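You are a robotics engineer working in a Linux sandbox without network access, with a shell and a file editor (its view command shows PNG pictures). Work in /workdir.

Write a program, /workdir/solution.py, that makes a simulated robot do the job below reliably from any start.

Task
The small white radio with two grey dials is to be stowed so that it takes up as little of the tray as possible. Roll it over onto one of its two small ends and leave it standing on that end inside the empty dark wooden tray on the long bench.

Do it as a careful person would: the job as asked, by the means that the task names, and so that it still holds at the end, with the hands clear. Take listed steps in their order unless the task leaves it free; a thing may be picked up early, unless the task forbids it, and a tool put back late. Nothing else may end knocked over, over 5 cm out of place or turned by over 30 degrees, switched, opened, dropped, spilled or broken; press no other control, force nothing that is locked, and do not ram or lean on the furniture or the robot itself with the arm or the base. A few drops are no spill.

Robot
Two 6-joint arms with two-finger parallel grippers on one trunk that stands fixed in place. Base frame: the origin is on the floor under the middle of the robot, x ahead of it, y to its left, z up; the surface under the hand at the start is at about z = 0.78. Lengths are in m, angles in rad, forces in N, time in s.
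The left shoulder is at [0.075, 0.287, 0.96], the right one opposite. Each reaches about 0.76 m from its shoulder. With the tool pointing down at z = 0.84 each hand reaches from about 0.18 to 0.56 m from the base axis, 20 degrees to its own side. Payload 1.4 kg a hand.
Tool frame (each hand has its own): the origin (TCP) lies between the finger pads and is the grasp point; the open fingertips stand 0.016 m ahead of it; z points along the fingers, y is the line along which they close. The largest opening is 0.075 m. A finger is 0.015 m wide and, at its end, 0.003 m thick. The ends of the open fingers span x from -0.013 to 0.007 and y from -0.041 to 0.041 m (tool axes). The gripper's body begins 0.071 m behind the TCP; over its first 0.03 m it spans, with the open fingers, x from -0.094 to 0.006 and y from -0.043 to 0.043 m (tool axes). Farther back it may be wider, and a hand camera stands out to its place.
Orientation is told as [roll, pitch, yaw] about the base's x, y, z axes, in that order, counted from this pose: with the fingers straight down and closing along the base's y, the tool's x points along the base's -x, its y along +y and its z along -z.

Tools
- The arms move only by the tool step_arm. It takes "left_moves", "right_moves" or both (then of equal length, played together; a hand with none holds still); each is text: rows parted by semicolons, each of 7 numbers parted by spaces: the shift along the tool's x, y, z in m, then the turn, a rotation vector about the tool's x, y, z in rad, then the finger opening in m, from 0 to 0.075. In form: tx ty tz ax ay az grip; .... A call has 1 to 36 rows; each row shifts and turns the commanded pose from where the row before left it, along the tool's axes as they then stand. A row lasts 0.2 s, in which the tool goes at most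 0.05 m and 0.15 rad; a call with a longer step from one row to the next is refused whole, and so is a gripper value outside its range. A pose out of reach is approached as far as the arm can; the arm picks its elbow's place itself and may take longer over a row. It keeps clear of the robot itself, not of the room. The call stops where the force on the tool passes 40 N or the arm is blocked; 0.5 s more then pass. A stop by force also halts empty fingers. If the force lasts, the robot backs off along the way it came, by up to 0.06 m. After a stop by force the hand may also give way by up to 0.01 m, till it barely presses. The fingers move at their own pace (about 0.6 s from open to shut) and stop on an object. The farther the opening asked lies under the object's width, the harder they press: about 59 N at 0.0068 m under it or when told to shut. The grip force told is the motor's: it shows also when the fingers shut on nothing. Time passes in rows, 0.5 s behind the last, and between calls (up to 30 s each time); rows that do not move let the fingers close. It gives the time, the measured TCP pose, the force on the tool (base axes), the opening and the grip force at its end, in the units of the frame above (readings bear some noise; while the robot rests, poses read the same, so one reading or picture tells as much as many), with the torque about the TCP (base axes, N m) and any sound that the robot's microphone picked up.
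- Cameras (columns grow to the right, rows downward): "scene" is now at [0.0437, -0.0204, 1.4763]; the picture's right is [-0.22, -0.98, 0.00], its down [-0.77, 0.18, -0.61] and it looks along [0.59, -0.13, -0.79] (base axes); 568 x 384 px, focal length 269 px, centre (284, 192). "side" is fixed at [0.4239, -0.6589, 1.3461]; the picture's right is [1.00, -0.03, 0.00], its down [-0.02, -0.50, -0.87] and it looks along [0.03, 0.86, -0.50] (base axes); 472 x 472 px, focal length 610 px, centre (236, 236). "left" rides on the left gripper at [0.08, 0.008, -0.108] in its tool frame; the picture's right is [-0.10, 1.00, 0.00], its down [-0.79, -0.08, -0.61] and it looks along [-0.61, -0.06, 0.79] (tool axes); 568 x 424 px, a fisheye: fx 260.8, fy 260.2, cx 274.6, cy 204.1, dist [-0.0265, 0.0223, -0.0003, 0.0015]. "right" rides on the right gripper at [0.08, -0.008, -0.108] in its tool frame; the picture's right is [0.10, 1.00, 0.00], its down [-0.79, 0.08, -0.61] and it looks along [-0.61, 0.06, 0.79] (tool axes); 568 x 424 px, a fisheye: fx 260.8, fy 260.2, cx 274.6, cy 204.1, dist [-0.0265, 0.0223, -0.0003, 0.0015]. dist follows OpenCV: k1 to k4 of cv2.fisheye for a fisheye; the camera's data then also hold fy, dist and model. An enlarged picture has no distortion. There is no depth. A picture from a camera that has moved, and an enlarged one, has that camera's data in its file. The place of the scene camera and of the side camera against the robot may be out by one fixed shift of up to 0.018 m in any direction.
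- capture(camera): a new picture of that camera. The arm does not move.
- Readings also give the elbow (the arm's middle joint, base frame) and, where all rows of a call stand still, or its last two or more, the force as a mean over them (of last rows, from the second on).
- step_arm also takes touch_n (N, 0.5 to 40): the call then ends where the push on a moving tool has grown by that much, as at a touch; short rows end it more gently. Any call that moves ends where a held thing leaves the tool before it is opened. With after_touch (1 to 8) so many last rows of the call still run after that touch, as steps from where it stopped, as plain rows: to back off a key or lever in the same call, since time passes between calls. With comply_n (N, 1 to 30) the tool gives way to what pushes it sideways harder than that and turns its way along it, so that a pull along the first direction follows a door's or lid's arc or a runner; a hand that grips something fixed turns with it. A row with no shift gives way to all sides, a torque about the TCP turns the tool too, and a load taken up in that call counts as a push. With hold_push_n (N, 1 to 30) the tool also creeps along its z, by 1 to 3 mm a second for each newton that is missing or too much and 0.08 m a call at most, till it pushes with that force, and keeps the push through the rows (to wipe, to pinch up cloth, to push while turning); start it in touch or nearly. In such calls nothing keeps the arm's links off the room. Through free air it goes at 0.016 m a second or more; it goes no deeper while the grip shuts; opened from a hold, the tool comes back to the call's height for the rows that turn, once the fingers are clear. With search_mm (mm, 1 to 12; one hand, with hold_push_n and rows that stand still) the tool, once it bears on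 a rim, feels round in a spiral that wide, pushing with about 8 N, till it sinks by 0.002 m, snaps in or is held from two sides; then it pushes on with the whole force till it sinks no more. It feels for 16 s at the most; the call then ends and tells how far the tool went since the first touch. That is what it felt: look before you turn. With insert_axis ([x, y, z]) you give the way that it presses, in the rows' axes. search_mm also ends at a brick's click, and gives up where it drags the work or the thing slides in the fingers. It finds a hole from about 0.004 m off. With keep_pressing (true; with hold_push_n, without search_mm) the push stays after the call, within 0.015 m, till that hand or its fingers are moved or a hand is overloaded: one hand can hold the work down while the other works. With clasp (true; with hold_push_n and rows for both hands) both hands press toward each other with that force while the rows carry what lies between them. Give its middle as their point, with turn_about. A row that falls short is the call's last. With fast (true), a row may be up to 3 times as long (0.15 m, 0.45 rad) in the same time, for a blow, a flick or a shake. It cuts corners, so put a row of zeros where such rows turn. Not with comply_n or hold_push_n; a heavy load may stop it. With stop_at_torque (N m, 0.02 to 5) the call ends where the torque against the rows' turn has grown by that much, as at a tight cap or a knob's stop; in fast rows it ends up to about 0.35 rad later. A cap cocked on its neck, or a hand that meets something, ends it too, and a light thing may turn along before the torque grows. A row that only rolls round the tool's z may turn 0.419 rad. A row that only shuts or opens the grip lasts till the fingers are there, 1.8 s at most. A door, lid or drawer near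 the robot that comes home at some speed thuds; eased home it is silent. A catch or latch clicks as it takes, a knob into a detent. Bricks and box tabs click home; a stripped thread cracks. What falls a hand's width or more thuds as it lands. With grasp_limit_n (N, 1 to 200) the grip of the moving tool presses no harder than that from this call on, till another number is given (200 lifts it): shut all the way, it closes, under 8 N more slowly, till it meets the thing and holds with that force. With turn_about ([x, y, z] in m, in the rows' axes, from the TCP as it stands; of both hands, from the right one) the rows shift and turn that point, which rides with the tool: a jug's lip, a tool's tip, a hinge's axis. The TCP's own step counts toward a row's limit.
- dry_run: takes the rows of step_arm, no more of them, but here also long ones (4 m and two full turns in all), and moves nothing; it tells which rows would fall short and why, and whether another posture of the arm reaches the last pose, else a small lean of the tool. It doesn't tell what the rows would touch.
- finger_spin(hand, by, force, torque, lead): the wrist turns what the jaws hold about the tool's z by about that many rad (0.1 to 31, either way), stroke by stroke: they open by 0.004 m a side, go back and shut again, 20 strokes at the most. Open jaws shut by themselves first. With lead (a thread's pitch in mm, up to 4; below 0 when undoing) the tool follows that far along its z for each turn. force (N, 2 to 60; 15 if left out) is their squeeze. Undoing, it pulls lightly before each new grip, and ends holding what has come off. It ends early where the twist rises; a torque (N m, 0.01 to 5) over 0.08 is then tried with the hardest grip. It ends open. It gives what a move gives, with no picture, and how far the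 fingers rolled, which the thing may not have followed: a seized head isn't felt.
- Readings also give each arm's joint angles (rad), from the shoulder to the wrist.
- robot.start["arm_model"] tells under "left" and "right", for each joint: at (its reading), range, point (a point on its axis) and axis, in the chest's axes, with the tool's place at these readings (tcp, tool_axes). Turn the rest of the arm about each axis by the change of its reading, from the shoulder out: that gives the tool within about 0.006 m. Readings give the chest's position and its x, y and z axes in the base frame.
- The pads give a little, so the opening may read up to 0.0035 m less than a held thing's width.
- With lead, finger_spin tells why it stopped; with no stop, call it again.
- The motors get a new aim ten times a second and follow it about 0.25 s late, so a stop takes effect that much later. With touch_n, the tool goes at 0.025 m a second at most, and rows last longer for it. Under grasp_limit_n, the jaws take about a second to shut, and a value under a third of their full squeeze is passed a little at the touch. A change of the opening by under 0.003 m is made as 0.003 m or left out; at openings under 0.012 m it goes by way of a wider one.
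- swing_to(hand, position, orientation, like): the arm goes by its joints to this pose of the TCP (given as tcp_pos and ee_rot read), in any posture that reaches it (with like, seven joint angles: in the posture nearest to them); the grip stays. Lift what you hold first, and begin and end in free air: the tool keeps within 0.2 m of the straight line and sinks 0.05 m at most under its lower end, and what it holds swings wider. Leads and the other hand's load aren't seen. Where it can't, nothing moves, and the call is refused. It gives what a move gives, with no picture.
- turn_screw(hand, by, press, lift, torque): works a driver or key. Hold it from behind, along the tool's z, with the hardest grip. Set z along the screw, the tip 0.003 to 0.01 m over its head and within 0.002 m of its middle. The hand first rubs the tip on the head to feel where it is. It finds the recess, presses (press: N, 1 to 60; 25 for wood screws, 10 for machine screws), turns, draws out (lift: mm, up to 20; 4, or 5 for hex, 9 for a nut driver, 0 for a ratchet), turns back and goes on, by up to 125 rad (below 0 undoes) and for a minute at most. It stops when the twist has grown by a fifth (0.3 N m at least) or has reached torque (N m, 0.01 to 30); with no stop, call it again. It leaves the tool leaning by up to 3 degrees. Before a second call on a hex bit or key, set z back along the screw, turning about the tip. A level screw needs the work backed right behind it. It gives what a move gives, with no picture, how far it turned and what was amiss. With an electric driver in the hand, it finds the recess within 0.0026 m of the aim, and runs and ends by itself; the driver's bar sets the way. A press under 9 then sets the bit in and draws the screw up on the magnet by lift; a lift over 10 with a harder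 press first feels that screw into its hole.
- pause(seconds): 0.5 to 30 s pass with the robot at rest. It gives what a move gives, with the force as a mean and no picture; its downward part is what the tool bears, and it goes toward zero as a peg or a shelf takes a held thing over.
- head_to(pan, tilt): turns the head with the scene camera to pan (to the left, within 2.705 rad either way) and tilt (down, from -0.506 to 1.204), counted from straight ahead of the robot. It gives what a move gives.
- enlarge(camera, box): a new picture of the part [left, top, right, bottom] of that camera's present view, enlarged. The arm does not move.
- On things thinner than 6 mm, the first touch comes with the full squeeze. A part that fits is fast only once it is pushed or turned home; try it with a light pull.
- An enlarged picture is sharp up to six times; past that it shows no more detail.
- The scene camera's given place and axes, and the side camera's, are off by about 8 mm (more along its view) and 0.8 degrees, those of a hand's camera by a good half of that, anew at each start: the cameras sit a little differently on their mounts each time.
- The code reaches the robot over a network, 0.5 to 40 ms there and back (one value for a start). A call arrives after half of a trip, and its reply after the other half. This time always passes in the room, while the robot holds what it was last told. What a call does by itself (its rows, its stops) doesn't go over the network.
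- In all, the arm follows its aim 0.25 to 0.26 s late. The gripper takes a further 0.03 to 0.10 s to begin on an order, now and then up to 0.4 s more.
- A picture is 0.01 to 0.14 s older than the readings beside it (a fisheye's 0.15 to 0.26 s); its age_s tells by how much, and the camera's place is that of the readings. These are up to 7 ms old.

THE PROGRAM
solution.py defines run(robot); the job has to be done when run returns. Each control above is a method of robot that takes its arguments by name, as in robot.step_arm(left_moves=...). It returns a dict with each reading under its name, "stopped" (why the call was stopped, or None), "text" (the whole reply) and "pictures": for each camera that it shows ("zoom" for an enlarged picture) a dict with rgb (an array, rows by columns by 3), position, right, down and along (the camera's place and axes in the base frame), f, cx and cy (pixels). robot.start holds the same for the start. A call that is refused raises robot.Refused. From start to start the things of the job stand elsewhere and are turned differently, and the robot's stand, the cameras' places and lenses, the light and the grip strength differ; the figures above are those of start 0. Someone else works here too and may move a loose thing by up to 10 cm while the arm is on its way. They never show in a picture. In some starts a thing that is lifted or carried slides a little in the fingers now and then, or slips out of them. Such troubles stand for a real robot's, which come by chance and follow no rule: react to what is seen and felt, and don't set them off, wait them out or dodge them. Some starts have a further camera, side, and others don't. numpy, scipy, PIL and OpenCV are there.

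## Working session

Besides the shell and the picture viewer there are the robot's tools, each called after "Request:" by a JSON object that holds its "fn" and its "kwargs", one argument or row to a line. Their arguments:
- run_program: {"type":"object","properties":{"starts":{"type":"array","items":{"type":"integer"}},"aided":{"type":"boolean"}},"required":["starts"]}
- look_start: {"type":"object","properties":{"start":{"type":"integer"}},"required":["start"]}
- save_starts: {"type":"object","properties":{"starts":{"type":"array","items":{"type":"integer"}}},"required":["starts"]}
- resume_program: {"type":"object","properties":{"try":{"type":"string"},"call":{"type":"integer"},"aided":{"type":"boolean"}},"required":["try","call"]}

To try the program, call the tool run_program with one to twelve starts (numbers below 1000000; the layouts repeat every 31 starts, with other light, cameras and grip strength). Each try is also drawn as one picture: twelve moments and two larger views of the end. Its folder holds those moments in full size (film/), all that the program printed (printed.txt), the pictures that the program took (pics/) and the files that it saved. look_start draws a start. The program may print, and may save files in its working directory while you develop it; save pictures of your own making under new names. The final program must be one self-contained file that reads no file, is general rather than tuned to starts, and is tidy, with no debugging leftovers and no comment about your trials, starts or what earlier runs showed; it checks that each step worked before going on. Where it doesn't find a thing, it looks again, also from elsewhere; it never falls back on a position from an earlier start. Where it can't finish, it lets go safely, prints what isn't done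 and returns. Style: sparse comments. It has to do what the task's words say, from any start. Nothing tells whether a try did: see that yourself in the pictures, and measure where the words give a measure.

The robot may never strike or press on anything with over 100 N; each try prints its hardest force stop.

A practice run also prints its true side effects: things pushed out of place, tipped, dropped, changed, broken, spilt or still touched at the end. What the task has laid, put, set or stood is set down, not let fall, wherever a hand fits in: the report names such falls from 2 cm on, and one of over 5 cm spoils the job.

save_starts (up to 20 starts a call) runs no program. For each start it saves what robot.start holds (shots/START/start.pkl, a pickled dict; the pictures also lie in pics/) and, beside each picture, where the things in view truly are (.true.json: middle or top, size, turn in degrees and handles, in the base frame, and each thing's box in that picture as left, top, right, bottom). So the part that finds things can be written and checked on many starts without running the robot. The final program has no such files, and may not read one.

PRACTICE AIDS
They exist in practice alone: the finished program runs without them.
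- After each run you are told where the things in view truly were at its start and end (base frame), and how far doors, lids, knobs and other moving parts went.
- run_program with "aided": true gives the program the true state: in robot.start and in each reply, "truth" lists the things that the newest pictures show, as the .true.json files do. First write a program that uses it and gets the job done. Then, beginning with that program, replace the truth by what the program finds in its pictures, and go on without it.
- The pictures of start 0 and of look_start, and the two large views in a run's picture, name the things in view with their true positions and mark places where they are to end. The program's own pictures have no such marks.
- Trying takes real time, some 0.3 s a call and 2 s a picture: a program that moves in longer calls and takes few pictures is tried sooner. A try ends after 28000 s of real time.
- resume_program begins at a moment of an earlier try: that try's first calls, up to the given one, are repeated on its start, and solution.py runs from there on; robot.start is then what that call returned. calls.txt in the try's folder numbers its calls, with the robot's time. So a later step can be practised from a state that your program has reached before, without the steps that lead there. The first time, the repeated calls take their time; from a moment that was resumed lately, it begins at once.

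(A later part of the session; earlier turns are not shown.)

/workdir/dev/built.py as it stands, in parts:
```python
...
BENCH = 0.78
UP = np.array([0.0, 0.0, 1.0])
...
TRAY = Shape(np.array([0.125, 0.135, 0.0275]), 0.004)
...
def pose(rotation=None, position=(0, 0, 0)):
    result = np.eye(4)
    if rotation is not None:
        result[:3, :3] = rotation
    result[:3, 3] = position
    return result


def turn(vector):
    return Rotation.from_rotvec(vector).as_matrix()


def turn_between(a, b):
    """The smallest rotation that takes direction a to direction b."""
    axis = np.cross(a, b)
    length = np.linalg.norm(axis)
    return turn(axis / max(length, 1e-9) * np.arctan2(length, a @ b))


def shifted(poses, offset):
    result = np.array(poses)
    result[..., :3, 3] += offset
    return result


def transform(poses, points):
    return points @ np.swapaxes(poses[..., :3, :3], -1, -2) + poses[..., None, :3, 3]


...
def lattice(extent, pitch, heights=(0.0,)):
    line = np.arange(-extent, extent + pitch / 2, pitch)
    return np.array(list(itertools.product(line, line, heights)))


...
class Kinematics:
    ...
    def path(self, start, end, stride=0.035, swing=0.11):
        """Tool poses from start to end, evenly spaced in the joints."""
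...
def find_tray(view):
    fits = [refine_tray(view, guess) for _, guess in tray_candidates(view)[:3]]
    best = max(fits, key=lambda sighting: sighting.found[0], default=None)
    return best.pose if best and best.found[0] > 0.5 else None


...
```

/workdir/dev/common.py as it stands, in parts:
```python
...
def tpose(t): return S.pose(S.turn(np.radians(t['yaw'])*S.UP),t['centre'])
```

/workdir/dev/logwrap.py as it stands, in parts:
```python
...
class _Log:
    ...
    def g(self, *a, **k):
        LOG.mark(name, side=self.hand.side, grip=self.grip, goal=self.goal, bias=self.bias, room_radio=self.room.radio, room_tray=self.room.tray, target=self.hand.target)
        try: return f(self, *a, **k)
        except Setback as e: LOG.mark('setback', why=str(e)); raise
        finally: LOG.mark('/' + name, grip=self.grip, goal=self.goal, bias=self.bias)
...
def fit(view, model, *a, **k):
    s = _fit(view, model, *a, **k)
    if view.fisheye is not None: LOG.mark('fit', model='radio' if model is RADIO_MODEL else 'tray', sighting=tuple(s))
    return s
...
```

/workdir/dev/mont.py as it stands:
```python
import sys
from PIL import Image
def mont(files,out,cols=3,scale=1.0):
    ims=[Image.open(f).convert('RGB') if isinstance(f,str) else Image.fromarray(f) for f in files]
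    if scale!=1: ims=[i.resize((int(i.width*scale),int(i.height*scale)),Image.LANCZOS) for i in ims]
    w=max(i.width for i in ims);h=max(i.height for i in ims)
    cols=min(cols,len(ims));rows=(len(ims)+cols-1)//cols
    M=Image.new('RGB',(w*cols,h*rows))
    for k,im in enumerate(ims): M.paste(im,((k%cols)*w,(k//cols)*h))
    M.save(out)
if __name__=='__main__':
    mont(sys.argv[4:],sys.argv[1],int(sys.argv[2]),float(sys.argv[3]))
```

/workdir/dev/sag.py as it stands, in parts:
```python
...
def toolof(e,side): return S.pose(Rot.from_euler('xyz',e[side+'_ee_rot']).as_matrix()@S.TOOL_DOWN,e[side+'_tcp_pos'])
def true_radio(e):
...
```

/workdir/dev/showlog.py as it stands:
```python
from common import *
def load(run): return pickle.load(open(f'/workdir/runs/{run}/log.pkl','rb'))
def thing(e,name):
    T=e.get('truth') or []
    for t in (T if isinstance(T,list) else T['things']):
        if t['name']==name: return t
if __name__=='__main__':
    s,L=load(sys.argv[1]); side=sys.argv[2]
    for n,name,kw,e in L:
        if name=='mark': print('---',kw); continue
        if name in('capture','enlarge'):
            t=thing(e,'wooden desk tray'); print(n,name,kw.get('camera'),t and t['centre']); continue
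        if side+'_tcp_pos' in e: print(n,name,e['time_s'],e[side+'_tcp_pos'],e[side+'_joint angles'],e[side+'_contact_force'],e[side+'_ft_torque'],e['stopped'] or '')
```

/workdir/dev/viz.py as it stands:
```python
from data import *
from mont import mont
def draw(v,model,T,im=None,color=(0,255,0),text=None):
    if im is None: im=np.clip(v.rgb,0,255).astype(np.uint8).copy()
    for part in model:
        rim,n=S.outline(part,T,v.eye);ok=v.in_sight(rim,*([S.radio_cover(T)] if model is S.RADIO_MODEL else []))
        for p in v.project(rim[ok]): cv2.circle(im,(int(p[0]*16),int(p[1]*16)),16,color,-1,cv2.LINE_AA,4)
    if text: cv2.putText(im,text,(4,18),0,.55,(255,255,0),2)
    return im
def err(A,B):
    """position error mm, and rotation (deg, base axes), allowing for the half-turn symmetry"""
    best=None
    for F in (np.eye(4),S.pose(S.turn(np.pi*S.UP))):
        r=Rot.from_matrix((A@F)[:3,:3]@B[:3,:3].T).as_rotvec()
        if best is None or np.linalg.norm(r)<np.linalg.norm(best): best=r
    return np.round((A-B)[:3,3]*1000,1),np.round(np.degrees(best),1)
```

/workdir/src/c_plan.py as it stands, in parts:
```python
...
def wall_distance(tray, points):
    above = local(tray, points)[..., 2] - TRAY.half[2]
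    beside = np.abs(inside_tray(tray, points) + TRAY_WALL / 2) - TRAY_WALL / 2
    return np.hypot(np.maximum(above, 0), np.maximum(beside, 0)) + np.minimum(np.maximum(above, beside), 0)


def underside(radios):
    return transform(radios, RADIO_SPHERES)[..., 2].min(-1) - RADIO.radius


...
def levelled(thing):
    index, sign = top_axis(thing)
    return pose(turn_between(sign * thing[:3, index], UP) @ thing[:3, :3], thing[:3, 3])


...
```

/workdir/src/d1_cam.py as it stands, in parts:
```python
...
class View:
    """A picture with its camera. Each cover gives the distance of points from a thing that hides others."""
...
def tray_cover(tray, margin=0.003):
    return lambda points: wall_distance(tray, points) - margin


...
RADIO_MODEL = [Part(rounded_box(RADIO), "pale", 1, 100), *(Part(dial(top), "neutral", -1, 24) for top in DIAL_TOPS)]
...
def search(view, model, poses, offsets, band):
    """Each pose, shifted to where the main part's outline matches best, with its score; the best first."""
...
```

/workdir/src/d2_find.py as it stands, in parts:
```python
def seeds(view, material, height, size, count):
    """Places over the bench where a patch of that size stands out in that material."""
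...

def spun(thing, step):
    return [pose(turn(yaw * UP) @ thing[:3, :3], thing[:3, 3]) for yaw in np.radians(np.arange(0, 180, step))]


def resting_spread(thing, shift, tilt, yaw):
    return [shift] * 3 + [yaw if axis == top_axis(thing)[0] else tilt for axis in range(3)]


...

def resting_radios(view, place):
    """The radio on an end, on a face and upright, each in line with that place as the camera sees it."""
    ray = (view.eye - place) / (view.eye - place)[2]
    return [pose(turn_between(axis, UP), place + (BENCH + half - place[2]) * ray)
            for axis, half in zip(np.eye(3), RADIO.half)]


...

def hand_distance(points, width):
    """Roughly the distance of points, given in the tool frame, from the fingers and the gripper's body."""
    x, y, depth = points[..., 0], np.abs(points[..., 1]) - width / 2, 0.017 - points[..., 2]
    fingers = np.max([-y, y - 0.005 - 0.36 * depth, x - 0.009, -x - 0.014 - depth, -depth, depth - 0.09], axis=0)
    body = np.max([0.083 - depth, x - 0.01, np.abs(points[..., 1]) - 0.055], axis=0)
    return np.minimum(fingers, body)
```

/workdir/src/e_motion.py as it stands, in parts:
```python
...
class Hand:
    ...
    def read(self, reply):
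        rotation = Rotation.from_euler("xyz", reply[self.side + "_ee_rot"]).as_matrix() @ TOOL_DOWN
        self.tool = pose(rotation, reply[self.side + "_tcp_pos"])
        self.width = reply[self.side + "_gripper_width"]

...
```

Request:
{"fn": "run_program", "kwargs": {
  "starts": [6,7,8,9,10,11],
  "aided": true
}}

```text
start 6: the program ran to its end; ended at 64 s after 49 calls; force stops 0; side effects: none; picture: runs/014_start6/film.png
truly, at the start (base frame, m): battery radio middle [0.523, -0.153, 0.815], turned 153.0 degrees; wooden desk tray middle [0.446, 0.078, 0.807], turned 96.0 degrees; battery radio tuning dial middle [0.495, -0.135, 0.858], turned to 0.0 degrees (shut 0.0, open 270.0); battery radio volume dial middle [0.554, -0.165, 0.858], turned to 0.0 degrees (shut 0.0, open 240.0); taxi receipt middle [0.57, 0.38, 0.781], its own corners [[0.53, 0.412, 0.78], [0.525, 0.356, 0.78], [0.61, 0.348, 0.78], [0.615, 0.405, 0.78]], 100% lying open; visitor badge middle [0.56, -0.28, 0.78], turned -87.0 degrees; top bench drawer near the plant middle [0.488, 0.33, 0.64], slid to 0.0 (shut 0.0, open 0.39)
truly, at the end (base frame, m): battery radio middle [0.477, 0.031, 0.859], turned -149.0 degrees; wooden desk tray middle [0.446, 0.078, 0.807], turned 96.0 degrees; postal scale tare key middle [0.552, -0.495, 0.81], slid to -0.0 (shut 0.0, open 0.002); taxi receipt middle [0.57, 0.38, 0.781], its own corners [[0.53, 0.412, 0.78], [0.525, 0.356, 0.78], [0.61, 0.348, 0.78], [0.615, 0.405, 0.78]], 100% lying open; visitor badge middle [0.56, -0.28, 0.78], turned -87.0 degrees; postal scale middle [0.63, -0.44, 0.799], turned -90.0 degrees; battery radio tuning dial middle [0.438, 0.05, 0.892], turned to 0.0 degrees (shut 0.0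, open 270.0); top bench drawer near the plant middle [0.488, 0.33, 0.64], slid to 0.0 (shut 0.0, open 0.39)
truly, parts that move: battery radio tuning dial turns from 0 (shut) to 270 (open) degrees: 0 at the start, 0 to 0 on the way, 0 at the end; battery radio volume dial turns from 0 (shut) to 240 (open) degrees: 0 at the start, 0 to 0 on the way, 0 at the end; top bench drawer near the plant slides from 0 (shut) to 390 (open) mm: 0 at the start, 0 to 0 on the way, 0 at the end; postal scale tare key slides from 0 (shut) to 2 (open) mm: -0 at the start, -0 to -0 on the way, -0 at the end; label printer print key slides from 0 (shut) to 2 (open) mm: -0 at the start, -0 to -0 on the way, -0 at the end
Done: the radio stands on its end inside the tray.

start 7: the program ran to its end; ended at 71 s after 49 calls; force stops 0; side effects: none; picture: runs/014_start7/film.png
truly, at the start (base frame, m): battery radio middle [0.548, -0.125, 0.815], turned -46.0 degrees; wooden desk tray middle [0.4, 0.1, 0.807], turned 90.0 degrees; postal scale tare key middle [0.452, -0.545, 0.81], slid to -0.0 (shut 0.0, open 0.002); visitor badge middle [0.46, -0.33, 0.78], turned -87.0 degrees; battery radio volume dial middle [0.523, -0.103, 0.858], turned to -0.0 degrees (shut 0.0, open 240.0); postal scale middle [0.53, -0.49, 0.799], turned -90.0 degrees; taxi receipt middle [0.47, 0.33, 0.781], its own corners [[0.43, 0.362, 0.78], [0.425, 0.306, 0.78], [0.51, 0.298, 0.78], [0.515, 0.355, 0.78]], 100% lying open; battery radio tuning dial middle [0.569, -0.15, 0.858], turned to -0.0 degrees (shut 0.0, open 270.0)
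truly, at the end (base frame, m): battery radio middle [0.421, 0.103, 0.859], turned -37.0 degrees; wooden desk tray middle [0.4, 0.1, 0.807], turned 90.0 degrees; postal scale tare key middle [0.452, -0.545, 0.81], slid to -0.0 (shut 0.0, open 0.002); visitor badge middle [0.46, -0.33, 0.78], turned -87.0 degrees; taxi receipt middle [0.47, 0.33, 0.781], its own corners [[0.43, 0.362, 0.78], [0.425, 0.306, 0.78], [0.51, 0.298, 0.78], [0.515, 0.355, 0.78]], 100% lying open; postal scale middle [0.53, -0.49, 0.799], turned -90.0 degrees; battery radio volume dial middle [0.381, 0.121, 0.892], turned to 0.0 degrees (shut 0.0, open 240.0); battery radio tuning dial middle [0.381, 0.121, 0.826], turned to 0.0 degrees (shut 0.0, open 270.0); plant leaf middle [0.15, 0.831, 0.917], turned to -0.1 degrees (shut -40.0, open 40.0)
truly, parts that move: postal scale tare key slides from 0 (shut) to 2 (open) mm: -0 at the start, -0 to -0 on the way, -0 at the end; battery radio volume dial turns from 0 (shut) to 240 (open) degrees: -0 at the start, -0 to -0 on the way, 0 at the end; battery radio tuning dial turns from 0 (shut) to 270 (open) degrees: -0 at the start, -0 to -0 on the way, 0 at the end; plant leaf turns from -40 (shut) to 40 (open) degrees: -0.1 at the start, -0.1 to -0.1 on the way, -0.1 at the end; two-hole punch lever turns from 0 (shut) to 50 (open) degrees: -0 at the start, -0 to -0 on the way, -0 at the end; label printer print key slides from 0 (shut) to 2 (open) mm: -0 at the start, -0 to -0 on the way, -0 at the end; heavy stapler lever turns from 0 (shut) to 50 (open) degrees: -0 at the start, -0 to -0 on the way, -0 at the end
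Done: the radio stands on its end inside the tray.

start 8: the program ran to its end; ended at 65 s after 50 calls; force stops 0; side effects: none; picture: runs/014_start8/film.png
truly, at the start (base frame, m): battery radio middle [0.518, -0.075, 0.815], turned 109.0 degrees; wooden desk tray middle [0.36, 0.172, 0.807], turned 172.0 degrees; postal scale tare key middle [0.502, -0.495, 0.81], slid to -0.0 (shut 0.0, open 0.002); battery radio tuning dial middle [0.51, -0.043, 0.858], turned to 0.0 degrees (shut 0.0, open 270.0); battery radio volume dial middle [0.532, -0.105, 0.858], turned to 0.0 degrees (shut 0.0, open 240.0); visitor badge middle [0.51, -0.28, 0.78], turned -87.0 degrees; postal scale middle [0.58, -0.44, 0.799], turned -90.0 degrees
truly, at the end (base frame, m): battery radio middle [0.378, 0.144, 0.859], turned 9.0 degrees; wooden desk tray middle [0.36, 0.172, 0.807], turned 172.0 degrees; battery radio volume dial middle [0.335, 0.154, 0.892], turned to 0.0 degrees (shut 0.0, open 240.0); postal scale tare key middle [0.502, -0.495, 0.81], slid to -0.0 (shut 0.0, open 0.002); battery radio tuning dial middle [0.335, 0.154, 0.826], turned to 0.0 degrees (shut 0.0, open 270.0); taxi receipt middle [0.52, 0.38, 0.781], its own corners [[0.48, 0.412, 0.78], [0.475, 0.356, 0.78], [0.56, 0.348, 0.78], [0.565, 0.405, 0.78]], 100% lying open; visitor badge middle [0.51, -0.28, 0.78], turned -87.0 degrees; postal scale middle [0.58, -0.44, 0.799], turned -90.0 degrees; top bench drawer near the plant middle [0.438, 0.33, 0.64], slid to 0.0 (shut 0.0, open 0.39)
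truly, parts that move: postal scale tare key slides from 0 (shut) to 2 (open) mm: -0 at the start, -0 to -0 on the way, -0 at the end; battery radio tuning dial turns from 0 (shut) to 270 (open) degrees: 0 at the start, 0 to 0 on the way, 0 at the end; battery radio volume dial turns from 0 (shut) to 240 (open) degrees: 0 at the start, 0 to 0 on the way, 0 at the end; top bench drawer near the plant slides from 0 (shut) to 390 (open) mm: 0 at the start, 0 to 0 on the way, 0 at the end; label printer print key slides from 0 (shut) to 2 (open) mm: -0 at the start, -0 to -0 on the way, -0 at the end; label printer lid turns from 0 (shut) to 95 (open) degrees: -0 at the start, -0 to -0 on the way, -0 at the end
Done: the radio stands on its end inside the tray.

start 9: the program ran to its end; ended at 122 s after 106 calls; force stops 0; side effects: none; picture: runs/014_start9/film.png
truly, at the start (base frame, m): battery radio middle [0.575, -0.159, 0.815], turned -38.0 degrees; wooden desk tray middle [0.356, 0.184, 0.807], turned 72.0 degrees; postal scale tare key middle [0.502, -0.495, 0.81], slid to -0.0 (shut 0.0, open 0.002); battery radio volume dial middle [0.547, -0.141, 0.858], turned to -0.0 degrees (shut 0.0, open 240.0); postal scale middle [0.58, -0.44, 0.799], turned -90.0 degrees; visitor badge middle [0.51, -0.28, 0.78], turned -87.0 degrees
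truly, at the end (base frame, m): battery radio middle [0.512, 0.034, 0.844], turned -18.0 degrees; wooden desk tray middle [0.355, 0.185, 0.807], turned 72.0 degrees; postal scale tare key middle [0.502, -0.495, 0.81], slid to -0.0 (shut 0.0, open 0.002); taxi receipt middle [0.52, 0.38, 0.781], its own corners [[0.48, 0.412, 0.78], [0.475, 0.356, 0.78], [0.56, 0.348, 0.78], [0.565, 0.405, 0.78]], 100% lying open; visitor badge middle [0.51, -0.28, 0.78], turned -87.0 degrees; postal scale middle [0.58, -0.44, 0.799], turned -90.0 degrees
truly, parts that move: postal scale tare key slides from 0 (shut) to 2 (open) mm: -0 at the start, -0 to -0 on the way, -0 at the end; battery radio volume dial turns from 0 (shut) to 240 (open) degrees: -0 at the start, -0 to -0 on the way, 0 at the end; top bench drawer near the plant slides from 0 (shut) to 390 (open) mm: 0 at the start, 0 to 0 on the way, 0 at the end; battery radio tuning dial turns from 0 (shut) to 270 (open) degrees: -0 at the start, -0 to -0 on the way, 0 at the end; label printer print key slides from 0 (shut) to 2 (open) mm: -0 at the start, -0 to -0 on the way, -0 at the end; label printer lid turns from 0 (shut) to 95 (open) degrees: -0 at the start, -0 to -0 on the way, -0 at the end; heavy stapler lever turns from 0 (shut) to 50 (open) degrees: -0 at the start, -0 to -0 on the way, -0 at the end; plant leaf turns from -40 (shut) to 40 (open) degrees: -0.1 at the start, -0.1 to -0.1 on the way, -0.1 at the end
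Setback: the left arm stopped: stopped in row 17 (left hand): the held thing left the tool; the commanded pose is now the measured one.
Not done: the radio is not standing in the tray, because the radio is not to be seen.

start 10: the program ran to its end; ended at 63 s after 47 calls; force stops 0; side effects: none; picture: runs/014_start10/film.png
truly, at the start (base frame, m): battery radio middle [0.547, -0.055, 0.815], turned 161.0 degrees; wooden desk tray middle [0.428, 0.194, 0.807], turned 91.0 degrees; battery radio tuning dial middle [0.517, -0.041, 0.858], turned to -0.0 degrees (shut 0.0, open 270.0); battery radio volume dial middle [0.579, -0.063, 0.858], turned to -0.0 degrees (shut 0.0, open 240.0); visitor badge middle [0.51, -0.28, 0.78], turned -87.0 degrees
truly, at the end (base frame, m): battery radio middle [0.427, 0.172, 0.859], turned 98.0 degrees; wooden desk tray middle [0.428, 0.194, 0.807], turned 91.0 degrees; battery radio tuning dial middle [0.425, 0.215, 0.892], turned to 0.0 degrees (shut 0.0, open 270.0); postal scale tare key middle [0.502, -0.495, 0.81], slid to -0.0 (shut 0.0, open 0.002); battery radio volume dial middle [0.425, 0.215, 0.826], turned to 0.0 degrees (shut 0.0, open 240.0); taxi receipt middle [0.52, 0.38, 0.781], its own corners [[0.48, 0.412, 0.78], [0.475, 0.355, 0.78], [0.56, 0.348, 0.78], [0.565, 0.405, 0.78]], 100% lying open; visitor badge middle [0.51, -0.28, 0.78], turned -87.0 degrees; postal scale middle [0.58, -0.44, 0.799], turned -90.0 degrees; top bench drawer near the plant middle [0.438, 0.33, 0.64], slid to 0.0 (shut 0.0, open 0.39)
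truly, parts that move: battery radio tuning dial turns from 0 (shut) to 270 (open) degrees: -0 at the start, -0 to -0 on the way, 0 at the end; battery radio volume dial turns from 0 (shut) to 240 (open) degrees: -0 at the start, -0 to -0 on the way, 0 at the end; top bench drawer near the plant slides from 0 (shut) to 390 (open) mm: 0 at the start, 0 to 0 on the way, 0 at the end; postal scale tare key slides from 0 (shut) to 2 (open) mm: -0 at the start, -0 to -0 on the way, -0 at the end; two-hole punch lever turns from 0 (shut) to 50 (open) degrees: -0 at the start, -0 to -0 on the way, -0 at the end; label printer print key slides from 0 (shut) to 2 (open) mm: -0 at the start, -0 to -0 on the way, -0 at the end; heavy stapler lever turns from 0 (shut) to 50 (open) degrees: -0 at the start, -0 to -0 on the way, -0 at the end; middle bench drawer near the plant slides from 0 (shut) to 390 (open) mm: 0 at the start, 0 to 0 on the way, 0 at the end
Done: the radio stands on its end inside the tray.

start 11: the program ran to its end; ended at 61 s after 48 calls; force stops 0; side effects: none; picture: runs/014_start11/film.png
truly, at the start (base frame, m): battery radio middle [0.499, -0.034, 0.815], turned 172.0 degrees; wooden desk tray middle [0.401, 0.169, 0.807], turned 8.0 degrees; battery radio tuning dial middle [0.467, -0.026, 0.858], turned to 0.0 degrees (shut 0.0, open 270.0); postal scale tare key middle [0.502, -0.495, 0.81], slid to -0.0 (shut 0.0, open 0.002); battery radio volume dial middle [0.532, -0.036, 0.858], turned to 0.0 degrees (shut 0.0, open 240.0); visitor badge middle [0.51, -0.28, 0.78], turned -87.0 degrees; postal scale middle [0.58, -0.44, 0.799], turned -90.0 degrees; taxi receipt middle [0.52, 0.38, 0.781], its own corners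 [[0.48, 0.412, 0.78], [0.475, 0.355, 0.78], [0.56, 0.348, 0.78], [0.565, 0.405, 0.78]], 100% lying open; top bench drawer near the plant middle [0.438, 0.33, 0.64], slid to 0.0 (shut 0.0, open 0.39)
truly, at the end (base frame, m): battery radio middle [0.408, 0.122, 0.859], turned 91.0 degrees; wooden desk tray middle [0.401, 0.169, 0.807], turned 8.0 degrees; battery radio tuning dial middle [0.405, 0.165, 0.892], turned to 0.0 degrees (shut 0.0, open 270.0); postal scale tare key middle [0.502, -0.495, 0.81], slid to -0.0 (shut 0.0, open 0.002); taxi receipt middle [0.52, 0.38, 0.781], its own corners [[0.48, 0.412, 0.78], [0.475, 0.355, 0.78], [0.56, 0.348, 0.78], [0.565, 0.405, 0.78]], 100% lying open; battery radio volume dial middle [0.405, 0.165, 0.826], turned to 0.0 degrees (shut 0.0, open 240.0); visitor badge middle [0.51, -0.28, 0.78], turned -87.0 degrees; postal scale middle [0.58, -0.44, 0.799], turned -90.0 degrees; top bench drawer near the plant middle [0.438, 0.33, 0.64], slid to 0.0 (shut 0.0, open 0.39)
truly, parts that move: battery radio tuning dial turns from 0 (shut) to 270 (open) degrees: 0 at the start, 0 to 0 on the way, 0 at the end; postal scale tare key slides from 0 (shut) to 2 (open) mm: -0 at the start, -0 to -0 on the way, -0 at the end; battery radio volume dial turns from 0 (shut) to 240 (open) degrees: 0 at the start, 0 to 0 on the way, 0 at the end; top bench drawer near the plant slides from 0 (shut) to 390 (open) mm: 0 at the start, 0 to 0 on the way, 0 at the end; heavy stapler lever turns from 0 (shut) to 50 (open) degrees: -0 at the start, -0 to -0 on the way, -0 at the end
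Done: the radio stands on its end inside the tray.
```

```bash
cd /workdir/dev && python rep.py -f 014_start9 | cut -c1-170 | head -50
```

```text
== 014_start9
   4 true radio [0.575, -0.159, 0.815] yaw -38.0 tilt 0 tray [0.356, 0.184]
   5 survey radio [0.578, -0.149, 0.815] up [-0. -0.  1.] tray [0.363, 0.199]
   5 plan left lean 50 off -0.02 ease 0.82 goal [0.363, 0.199, 0.859] cam up True
       8 true radio [0.575, -0.159, 0.815] tilt 0 foot 0.78 in tool [0.018, -0.01, 0.137] w 0.0751
       8 fit radio [0.92 1.   0.79] [0.9  0.79 0.34] [0.569, -0.169, 0.835]
       8 /sight_radio bias rot [-2.9 -0.3  0.1] goal [0.363, 0.199, 0.859]
       11 true radio [0.575, -0.159, 0.815] tilt 0 foot 0.78 in tool [0.006, 0.012, 0.113] w 0.0751
       11 fit radio [0.91 1.   0.58] [0.74 0.35 0.05] [0.571, -0.17, 0.835]
       11 /sight_radio bias rot [-1.1  0.4  0.5] goal [0.363, 0.199, 0.859]
       14 true radio [0.575, -0.159, 0.815] tilt 0 foot 0.78 in tool [0.009, 0.013, 0.068] w 0.0751
       14 fit radio [0.91 1.   0.25] [0.67 0.83 0.21] [0.571, -0.166, 0.831]
       14 /sight_radio bias rot [-2.1  0.1  1.5] goal [0.363, 0.199, 0.859]
       17 true radio [0.575, -0.159, 0.815] tilt 0 foot 0.78 in tool [0.004, 0.01, 0.027] w 0.0751
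       17 fit radio [1.   0.58 0.  ] [0.64 0.36 0.  ] [0.572, -0.163, 0.831]
       17 /sight_radio bias rot [-1.1  1.9  0.9] goal [0.363, 0.199, 0.859]
     17 grasp t 25.8 off [0.002, 0.005]
       23 true radio [0.574, -0.161, 0.896] tilt 2 foot 0.859 in tool [0.008, 0.007, 0.029] w 0.0597
       23 fit radio [1.   0.58 0.  ] [0.55 0.57 0.  ] [0.57, -0.166, 0.915]
       23 fit radio [1.   0.58 0.  ] [0.56 0.57 0.  ] [0.57, -0.166, 0.916]
       23 fit radio [1.   0.54 0.  ] [0.56 0.54 0.  ] [0.571, -0.166, 0.914]
       23 fit radio [1.  0.5 0. ] [0.55 0.5  0.  ] [0.57, -0.166, 0.913]
       23 fit radio [1.   0.25 0.  ] [0.58 0.05 0.  ] [0.57, -0.165, 0.899]
       23 grip [-0.007, 0.0, 0.017] lean 51
     23 carry t 32.7 off [0.001, 0.003]
   25 STOP stopped in row 17 (left hand): the held thing left the tool; the comma width 0.0
   25 SETBACK the left arm stopped: stopped in row 17 (left hand): the hel
   25 SETBACK the left arm stopped: stopped in row 17 (left hand): the hel
     25 withdraw t 38.1 off [0.0, 0.0]
   32 true radio [0.512, 0.034, 0.844] yaw -18.0 tilt 26 tray [0.355, 0.185]
   38 true radio [0.512, 0.034, 0.844] yaw -18.0 tilt 26 tray [0.355, 0.185]
   44 true radio [0.512, 0.034, 0.844] yaw -18.0 tilt 26 tray [0.355, 0.185]
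   50 true radio [0.512, 0.034, 0.844] yaw -18.0 tilt 26 tray [0.355, 0.185]
   56 true radio [0.512, 0.034, 0.844] yaw -18.0 tilt 26 tray [0.355, 0.185]
   64 true radio [0.512, 0.034, 0.844] yaw -18.0 tilt 26 tray [0.355, 0.185]
   70 true radio [0.512, 0.034, 0.844] yaw -18.0 tilt 26 tray [0.355, 0.185]
   76 true radio [0.512, 0.034, 0.844] yaw -18.0 tilt 26 tray [0.355, 0.185]
   82 true radio [0.512, 0.034, 0.844] yaw -18.0 tilt 26 tray [0.355, 0.185]
   88 true radio [0.512, 0.034, 0.844] yaw -18.0 tilt 26 tray [0.355, 0.185]
       94 true radio [0.512, 0.034, 0.844] tilt 26 foot 0.78 in tool [-0.212, -0.268, 0.168] w 0.0751
       94 fit tray [1.] [0.93] [0.365, 0.178, 0.818]
       94 fit tray [1.] [0.77] [0.356, 0.174, 0.796]
       94 fit tray [1.] [0.93] [0.365, 0.178, 0.818]
       94 fit tray [1.] [0.77] [0.356, 0.174, 0.796]
       94 fit tray [1.] [0.77] [0.356, 0.174, 0.796]
       94 fit tray [1.] [0.93] [0.365, 0.178, 0.818]
       101 fit tray [0.99] [0.51] [0.358, 0.191, 0.788]
       101 fit tray [0.94] [0.4] [0.356, 0.175, 0.814]
       101 fit tray [0.94] [0.4] [0.356, 0.175, 0.814]
       101 fit tray [0.99] [0.51] [0.358, 0.191, 0.788]
```

View /workdir/runs/014_start9/film.png

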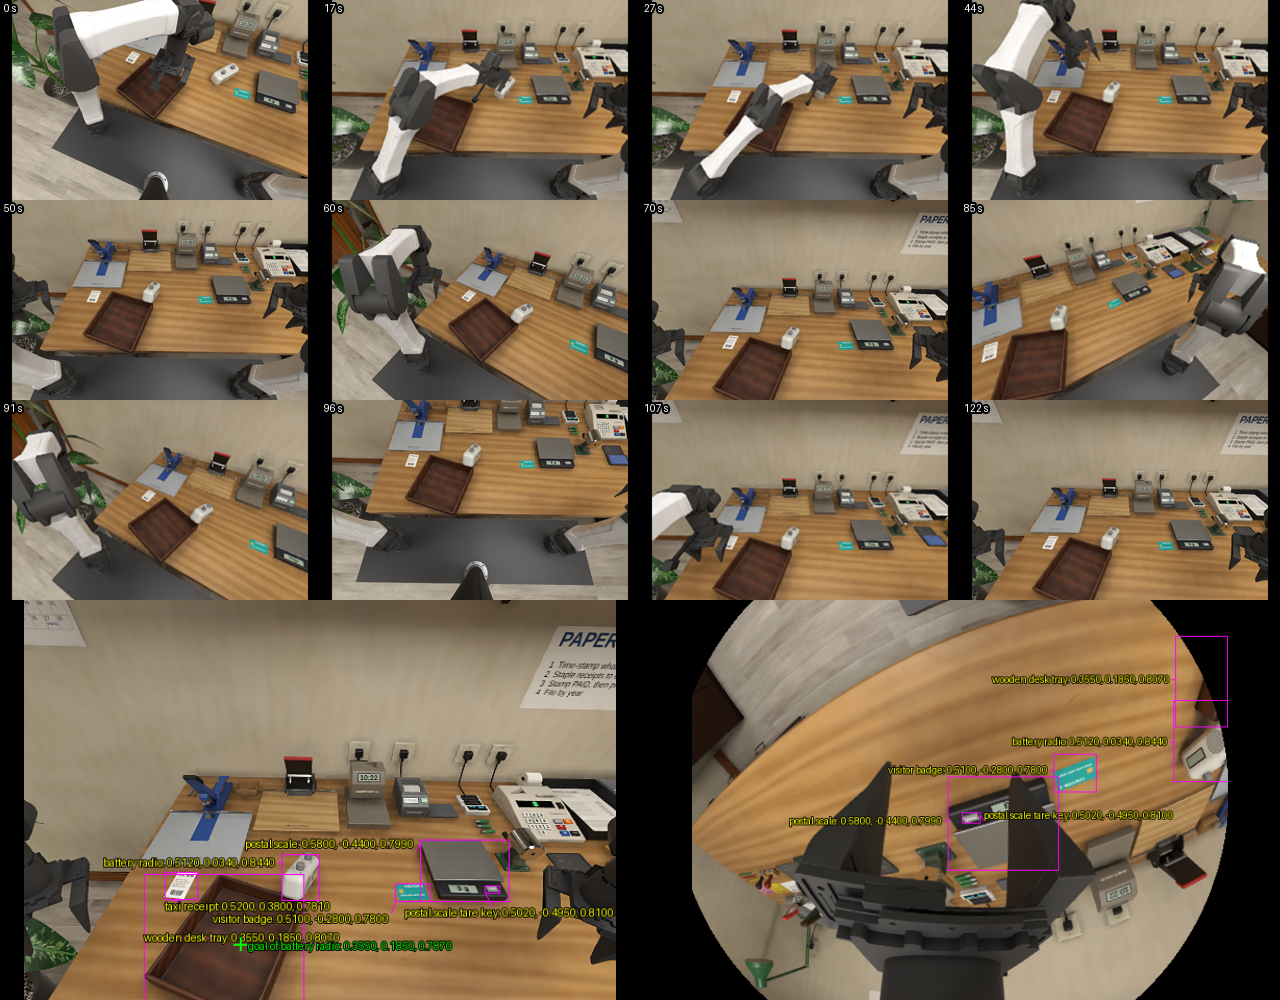

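```bash
cd /workdir/dev && cat > data.py <<'EOF'
from sag import *
import cv2,os
def frames(run,pics=True):
    """pictures of a logged run with tag, tool pose and truth"""
    s,L=load(run);files=sorted(f for f in glob.glob(f'/workdir/runs/{run}/pics/*.png') if not os.path.basename(f).startswith('000'))
    k=0;stack=[];info={};last=s;out=[];radio=None
    for n,name,kw,e in L:
        if name=='mark':
            if kw.startswith('/'): stack and stack.pop()
            elif kw not in('fit','setback','plan'): stack.append(kw)
            info.update(e);continue
        if 'left_tcp_pos' in e: last=e
        for c,p in e['pictures'].items():
            p=dict(p);p['rgb']=cv2.imread(files[k])[...,::-1].copy();k+=1
            tr=thing(e,'wooden desk tray');side=info.get('side')
            out.append(dict(run=run,n=n,tag=stack[-1] if stack else None,cam=kw.get('camera'),key=c,pic=p,radio=true_radio(e),radio_t=thing(e,'battery radio'),tray=tr and tpose(tr),side=side,info=dict(info),grip=info.get('grip'),tool=side and toolof(last,side),reply=last,start=s))
    return out
EOF
cat > t10.py <<'EOF'
from viz import *
ims=[]
for r in (6,7,8,10,11):
    F=[f for f in frames(f'014_start{r}') if f['tag']=='sight_tray']
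    ims+=[F[3]['pic']['rgb'],F[4]['pic']['rgb'],F[2]['pic']['rgb'],F[5]['pic']['rgb']]
mont(ims,'m.png',4,.7)
EOF
python t10.py
```

```text
(no output)
```

View /workdir/dev/m.png

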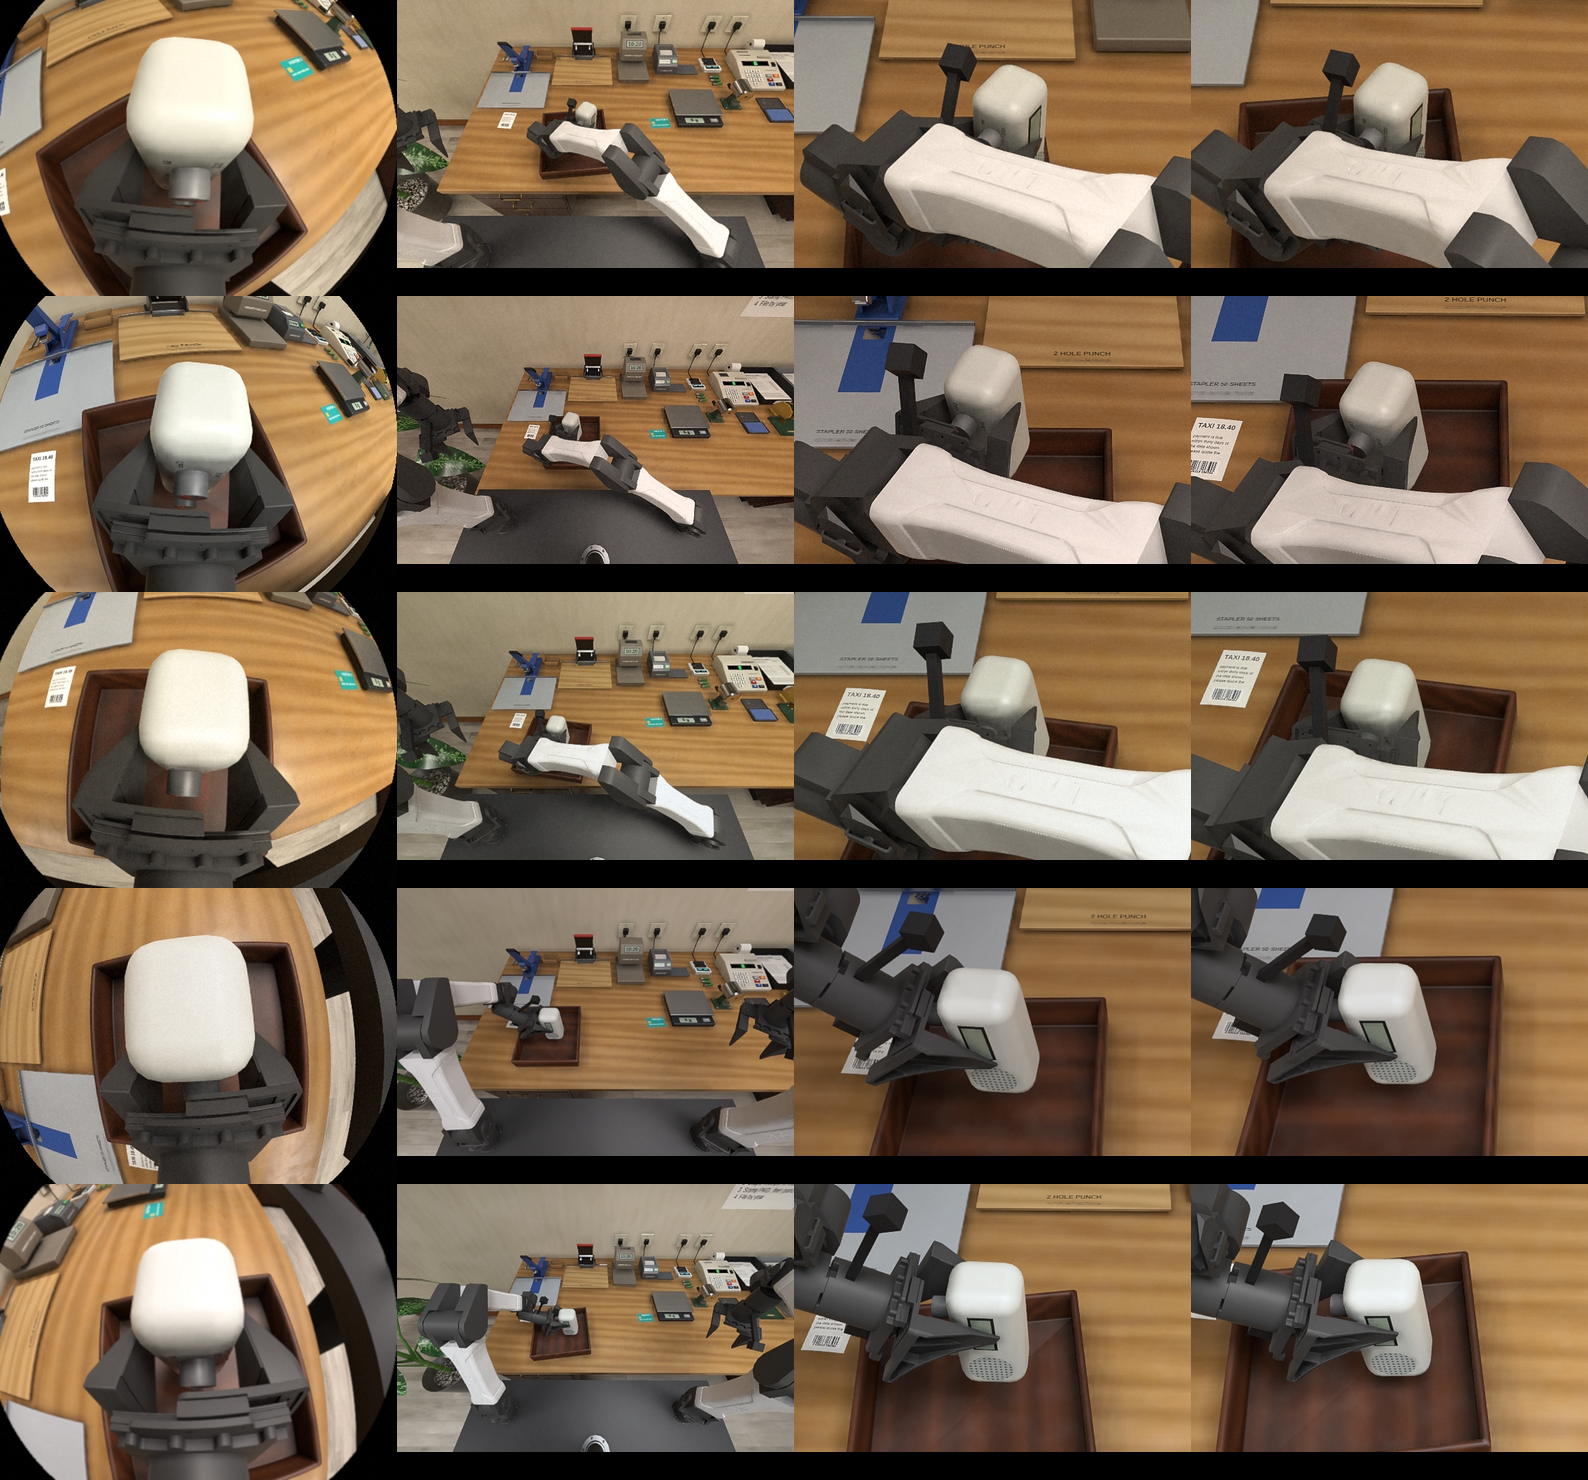

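```bash
cd /workdir/dev && cat > acc.py <<'EOF'
from sag import *
def acc(run):
    s,L=load(run);last=s;side=None;cap=None;fits=[];out=[]
    for n,name,kw,e in L:
        if name!='mark':
            if 'left_tcp_pos' in e: last=e
            if name=='capture' and kw['camera']==side: cap=e
            continue
        side=e.get('side',side)
        if kw=='fit': fits.append(e)
        if kw=='sight_tray': info=e
        if kw=='/sight_tray' and cap is not None:
            R=true_radio(cap);t=thing(cap,'battery radio')
            if not t: continue
            est=np.linalg.inv(e['bias'])@toolof(last,side)@np.linalg.inv(e['grip']);tr=thing(cap,'wooden desk tray')
            rel=est[:3,3]-info['room_tray'][:3,3]-(np.array(t['centre'])-tr['centre']) if tr else np.zeros(3)
            lean=lambda T:np.degrees(T[:2,0]*np.sign(T[2,0]))
            tf=[f for f in fits if f['model']=='tray'];sg=tf[-1]['sighting'] if tf else (0,[0],[0])
            print(run,n,side[0],'foot %.3f'%t['foot_top_z'][0],'tilt',t['tilt'],'poserr',np.round(rel*1000).astype(int),'lean est',np.round(lean(est),1),'true',np.round(lean(R),1) if R is not None else None,'tray seen %.2f found %.2f'%(sg[1][0],sg[2][0]))
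if __name__=='__main__':
    for r in sys.argv[1:]: acc(r)
EOF
python acc.py 014_start{6,7,8,10,11}; python rep.py 014_start{6,7,8,10,11} | grep plan
```

```text
014_start6 29 r foot 0.870 tilt 87 poserr [-5 -3  5] lean est [-1.1  1.8] true [ 3.  -0.6] tray seen 0.27 found 0.27
014_start6 35 r foot 0.806 tilt 86 poserr [ 0 -1  2] lean est [ 2.5 -1.7] true [ 4.3 -1.7] tray seen 0.30 found 0.30
014_start6 42 r foot 0.784 tilt 88 poserr [ 1 -3 -1] lean est [-1.5  0.9] true [ 1.3 -1.1] tray seen 0.46 found 0.46
014_start7 29 r foot 0.884 tilt 90 poserr [ 1 -6 -2] lean est [-1.8 -1.6] true [-0.5  0.2] tray seen 0.12 found 0.11
014_start7 35 r foot 0.812 tilt 90 poserr [-1 -3 -1] lean est [-0.3  2.7] true [1.6 2.7] tray seen 0.33 found 0.33
014_start7 42 r foot 0.784 tilt 88 poserr [-1  0  0] lean est [ 2.2 -0.9] true [ 1.8 -0. ] tray seen 0.49 found 0.49
014_start8 29 r foot 0.856 tilt 90 poserr [ 0 -2 -1] lean est [-0.7  2. ] true [0.9 1.7] tray seen 0.33 found 0.33
014_start8 35 r foot 0.815 tilt 89 poserr [0 0 1] lean est [ 0.1 -0.1] true [1.2 0.1] tray seen 0.43 found 0.43
014_start8 42 r foot 0.784 tilt 89 poserr [ 1 -1 -1] lean est [ 0.8 -0.1] true [1.7 0. ] tray seen 0.54 found 0.53
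014_start10 28 l foot 0.882 tilt 89 poserr [ 2 -1 -2] lean est [-1.6 -0.2] true [-0.9 -0.5] tray seen 0.34 found 0.32
014_start10 33 l foot 0.814 tilt 90 poserr [ 1 -1 -1] lean est [-0.5  0.3] true [0. 0.] tray seen 0.44 found 0.44
014_start10 40 l foot 0.784 tilt 89 poserr [ 0 -1 -1] lean est [-0.6  0.2] true [ 0.9 -0.6] tray seen 0.65 found 0.64
014_start11 29 l foot 0.871 tilt 86 poserr [ 1 -1 -1] lean est [-0.3 -4.4] true [-0.  -3.4] tray seen 0.24 found 0.22
014_start11 34 l foot 0.813 tilt 91 poserr [ 0 -1 -1] lean est [0.2 0.5] true [0.9 0.6] tray seen 0.37 found 0.37
014_start11 41 l foot 0.784 tilt 90 poserr [ 0 -1  0] lean est [-0.  -0.4] true [0. 0.] tray seen 0.49 found 0.47
   5 plan right lean 30 off 0.01 ease 0.8 goal [0.478, 0.033, 0.859] cam up True
   5 plan right lean 25 off -0.03 ease 0.71 goal [0.441, 0.103, 0.859] cam up True
   5 plan right lean 40 off -0.02 ease 0.72 goal [0.389, 0.139, 0.859] cam up True
   5 plan left lean 50 off 0.01 ease 0.82 goal [0.413, 0.167, 0.859] cam up True
   5 plan left lean 30 off 0.02 ease 0.81 goal [0.405, 0.122, 0.859] cam up True
```

```bash
cd /workdir && python - <<'EOF'
def sub(f,a,b):
    s=open(f).read(); assert s.count(a)==1,(f,a,s.count(a)); open(f,'w').write(s.replace(a,b))
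f='src/d2_find.py'
s=open(f).read()
a=s.index('def resting_radios');b=s.index('def hand_distance')
s=s[:a]+'''def bench_poses(view, place, up, step, full_turn=180):
    """The radio with its own direction `up` on top, at each heading, in line with that place and on the bench."""
    thing = pose(turn_between(up, UP))
    ray = (view.eye - place) / (view.eye - place)[2]
    return spun(shifted(thing, place + (BENCH - underside(thing) - place[2]) * ray), step, full_turn)


def radio_candidates(view):
    """The best match for each white patch of about the radio's size."""
    matches = []
    for place in seeds(view, "white", BENCH + 0.05, 0.08, 8):
        poses = [thing for up in np.eye(3) for thing in bench_poses(view, place, up, 15)]
        matches.append(search(view, RADIO_MODEL, poses, lattice(0.048, 0.008), 0.007)[0])
    return sorted(matches, key=lambda match: -match[0])


def conviction(sighting):
    """How well body and dials bear a sighting out."""
    dials = np.sum(sighting.found[1:] - 0.4 * sighting.seen[1:])
    return sighting.found[0] / max(sighting.seen[0], 0.7) + 0.25 * dials


def with_dials(view, body, spread, reach):
    """The best fit of the whole radio, over the four ways in which it fills that body."""
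    flips = (np.eye(3), *(turn(np.pi * axis) for axis in np.eye(3)))
    return max((fit(view, RADIO_MODEL, body @ pose(flip), spread, reach=reach) for flip in flips), key=conviction)


def flat_radio(view, place):
    """The best fit near that place for a radio that rests on an end, on a face or upright."""
    fits = []
    for up in np.eye(3):
        body = search(view, RADIO_MODEL, bench_poses(view, place, up, 7.5), lattice(0.048, 0.006), 0.005)[0][1]
        spread = resting_spread(body, 0.02, 0.015, 0.15)
        fits.append(with_dials(view, levelled(fit(view, RADIO_MODEL[:1], body, spread).pose), spread, 0.004))
    return max(fits, key=conviction)


def leaning_radio(view, place):
    """The best fit near that place for a radio at any slant."""
    ups = [np.array([np.sin(pitch), np.cos(pitch) * np.sin(roll), np.cos(pitch) * np.cos(roll)])
           for pitch in np.radians(np.arange(0, 76, 15)) for roll in np.radians(np.arange(-60, 91, 30))]
    matches = [match for up in ups for match in
               search(view, RADIO_MODEL, bench_poses(view, place, up, 15, 360), lattice(0.024, 0.008), 0.006)[:2]]
    spread = [0.012] * 3 + [0.3] * 3
    bodies = [fit(view, RADIO_MODEL[:1], body, spread).pose for _, body in sorted(matches, key=lambda m: -m[0])[:12]]
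    return max((with_dials(view, body, spread, 0.008) for body in bodies), key=conviction)


'''+s[b:]
open(f,'w').write(s)
sub(f,'''def spun(thing, step):
    return [pose(turn(yaw * UP) @ thing[:3, :3], thing[:3, 3]) for yaw in np.radians(np.arange(0, 180, step))]''','''def spun(thing, step, full_turn=180):
    return [pose(turn(yaw * UP) @ thing[:3, :3], thing[:3, 3]) for yaw in np.radians(np.arange(0, full_turn, step))]''')
EOF
cd dev && cat > t11.py <<'EOF'
from viz import *
import time
def slant(T): return round(np.degrees(np.arccos(T[2,2])))
def zooms(run):
    F=[f for f in frames(run) if f['tag']=='survey' and f['cam']=='scene']
    for a,b in zip(F,F[1:]):
        if a['key']=='scene' and b['key']=='zoom': yield a,b
if __name__=='__main__':
  ims=[]
  for run in sys.argv[1:]:
    for a,b in list(zooms(run))[:6]:
        v=S.View(a['pic']);tray=S.find_tray(v)
        if tray is None: print('no tray');continue
        lift=S.BENCH+S.TRAY.half[2]-tray[2,3];tray=S.shifted(tray,lift*S.UP)
        v=S.View(a['pic'],S.tray_cover(tray),lift=lift);z=S.View(b['pic'],S.tray_cover(tray),lift=lift);g=S.radio_candidates(v)[0][1];t=a['radio_t'];off=(tray-a['tray'])[:3,3]
        print(run,a['n'],t['centre'],t['yaw'],t['tilt'])
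        im=None
        for fn,col in((S.flat_radio,(255,0,0)),(S.leaning_radio,(0,255,0))):
            t0=time.time();s=fn(z,g[:3,3]);P=S.shifted(s.pose,-off)
            print('    ',fn.__name__,round(S.conviction(s),2),np.round(s.seen,2),np.round(s.found,2),np.round((P[:3,3]-t['centre'])*1000),slant(P),a['radio'] is not None and err(P,a['radio'])[1],'under %.3f wall %.3f'%(S.underside(s.pose),S.wall_distance(tray,S.transform(s.pose,S.RADIO_SPHERES)).min()-.018),round(time.time()-t0,1))
            im=draw(z,S.RADIO_MODEL,s.pose,im,col)
        ims.append(im)
  mont(ims,'m.png',3,.8)
EOF
python t11.py 014_start9
```

```text
014_start9 4 [0.575, -0.159, 0.815] -38.0 0
     flat_radio 1.29 [1. 1. 1.] [1.   0.95 1.  ] [-4. -5. -8.] 1 [ 0.6  0.5 -0.9] under 0.771 wall 0.153 0.7
     leaning_radio 1.29 [1. 1. 1.] [1.   0.96 1.  ] [-5. -4. -8.] 1 [ 0.8  0.7 -0.8] under 0.772 wall 0.153 2.5
014_start9 32 [0.512, 0.034, 0.844] -18.0 26
     flat_radio 0.34 [0.87 0.   0.  ] [0.29 0.   0.  ] [ 14. -11.  -7.] 180 False under 0.785 wall 0.003 0.7
     leaning_radio 1.25 [0.95 1.   1.  ] [0.9  0.99 1.  ] [-1. -3. -4.] 27 False under 0.781 wall -0.000 2.8
014_start9 38 [0.512, 0.034, 0.844] -18.0 26
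     flat_radio 0.38 [0.93 0.   0.  ] [0.35 0.   0.  ] [-11.   7. -12.] 180 False under 0.780 wall -0.022 0.8
     leaning_radio 1.27 [0.94 1.   1.  ] [0.92 0.98 0.99] [-1. -2. -6.] 27 False under 0.779 wall -0.002 2.8
014_start9 44 [0.512, 0.034, 0.844] -18.0 26
     flat_radio 0.28 [0.79 0.   0.  ] [0.22 0.   0.  ] [ 28.   1. -46.] 180 False under 0.747 wall 0.013 0.7
     leaning_radio 1.27 [0.94 1.   1.  ] [0.92 0.96 1.  ] [-2. -3.  0.] 27 False under 0.785 wall 0.004 2.8
014_start9 50 [0.512, 0.034, 0.844] -18.0 26
     flat_radio 0.33 [0.93 0.   0.  ] [0.31 0.   0.  ] [-18.   6.  -4.] 180 False under 0.789 wall -0.019 0.8
     leaning_radio 1.25 [0.94 1.   1.  ] [0.91 0.93 1.  ] [-3. -4. -2.] 27 False under 0.784 wall 0.002 2.8
014_start9 56 [0.512, 0.034, 0.844] -18.0 26
     flat_radio 0.34 [0.86 0.   0.  ] [0.3 0.  0. ] [ 15.  -9. -10.] 180 False under 0.782 wall 0.003 0.7
     leaning_radio 1.25 [0.95 1.   1.  ] [0.91 0.99 1.  ] [-0. -3. -4.] 27 False under 0.781 wall -0.001 2.7
```

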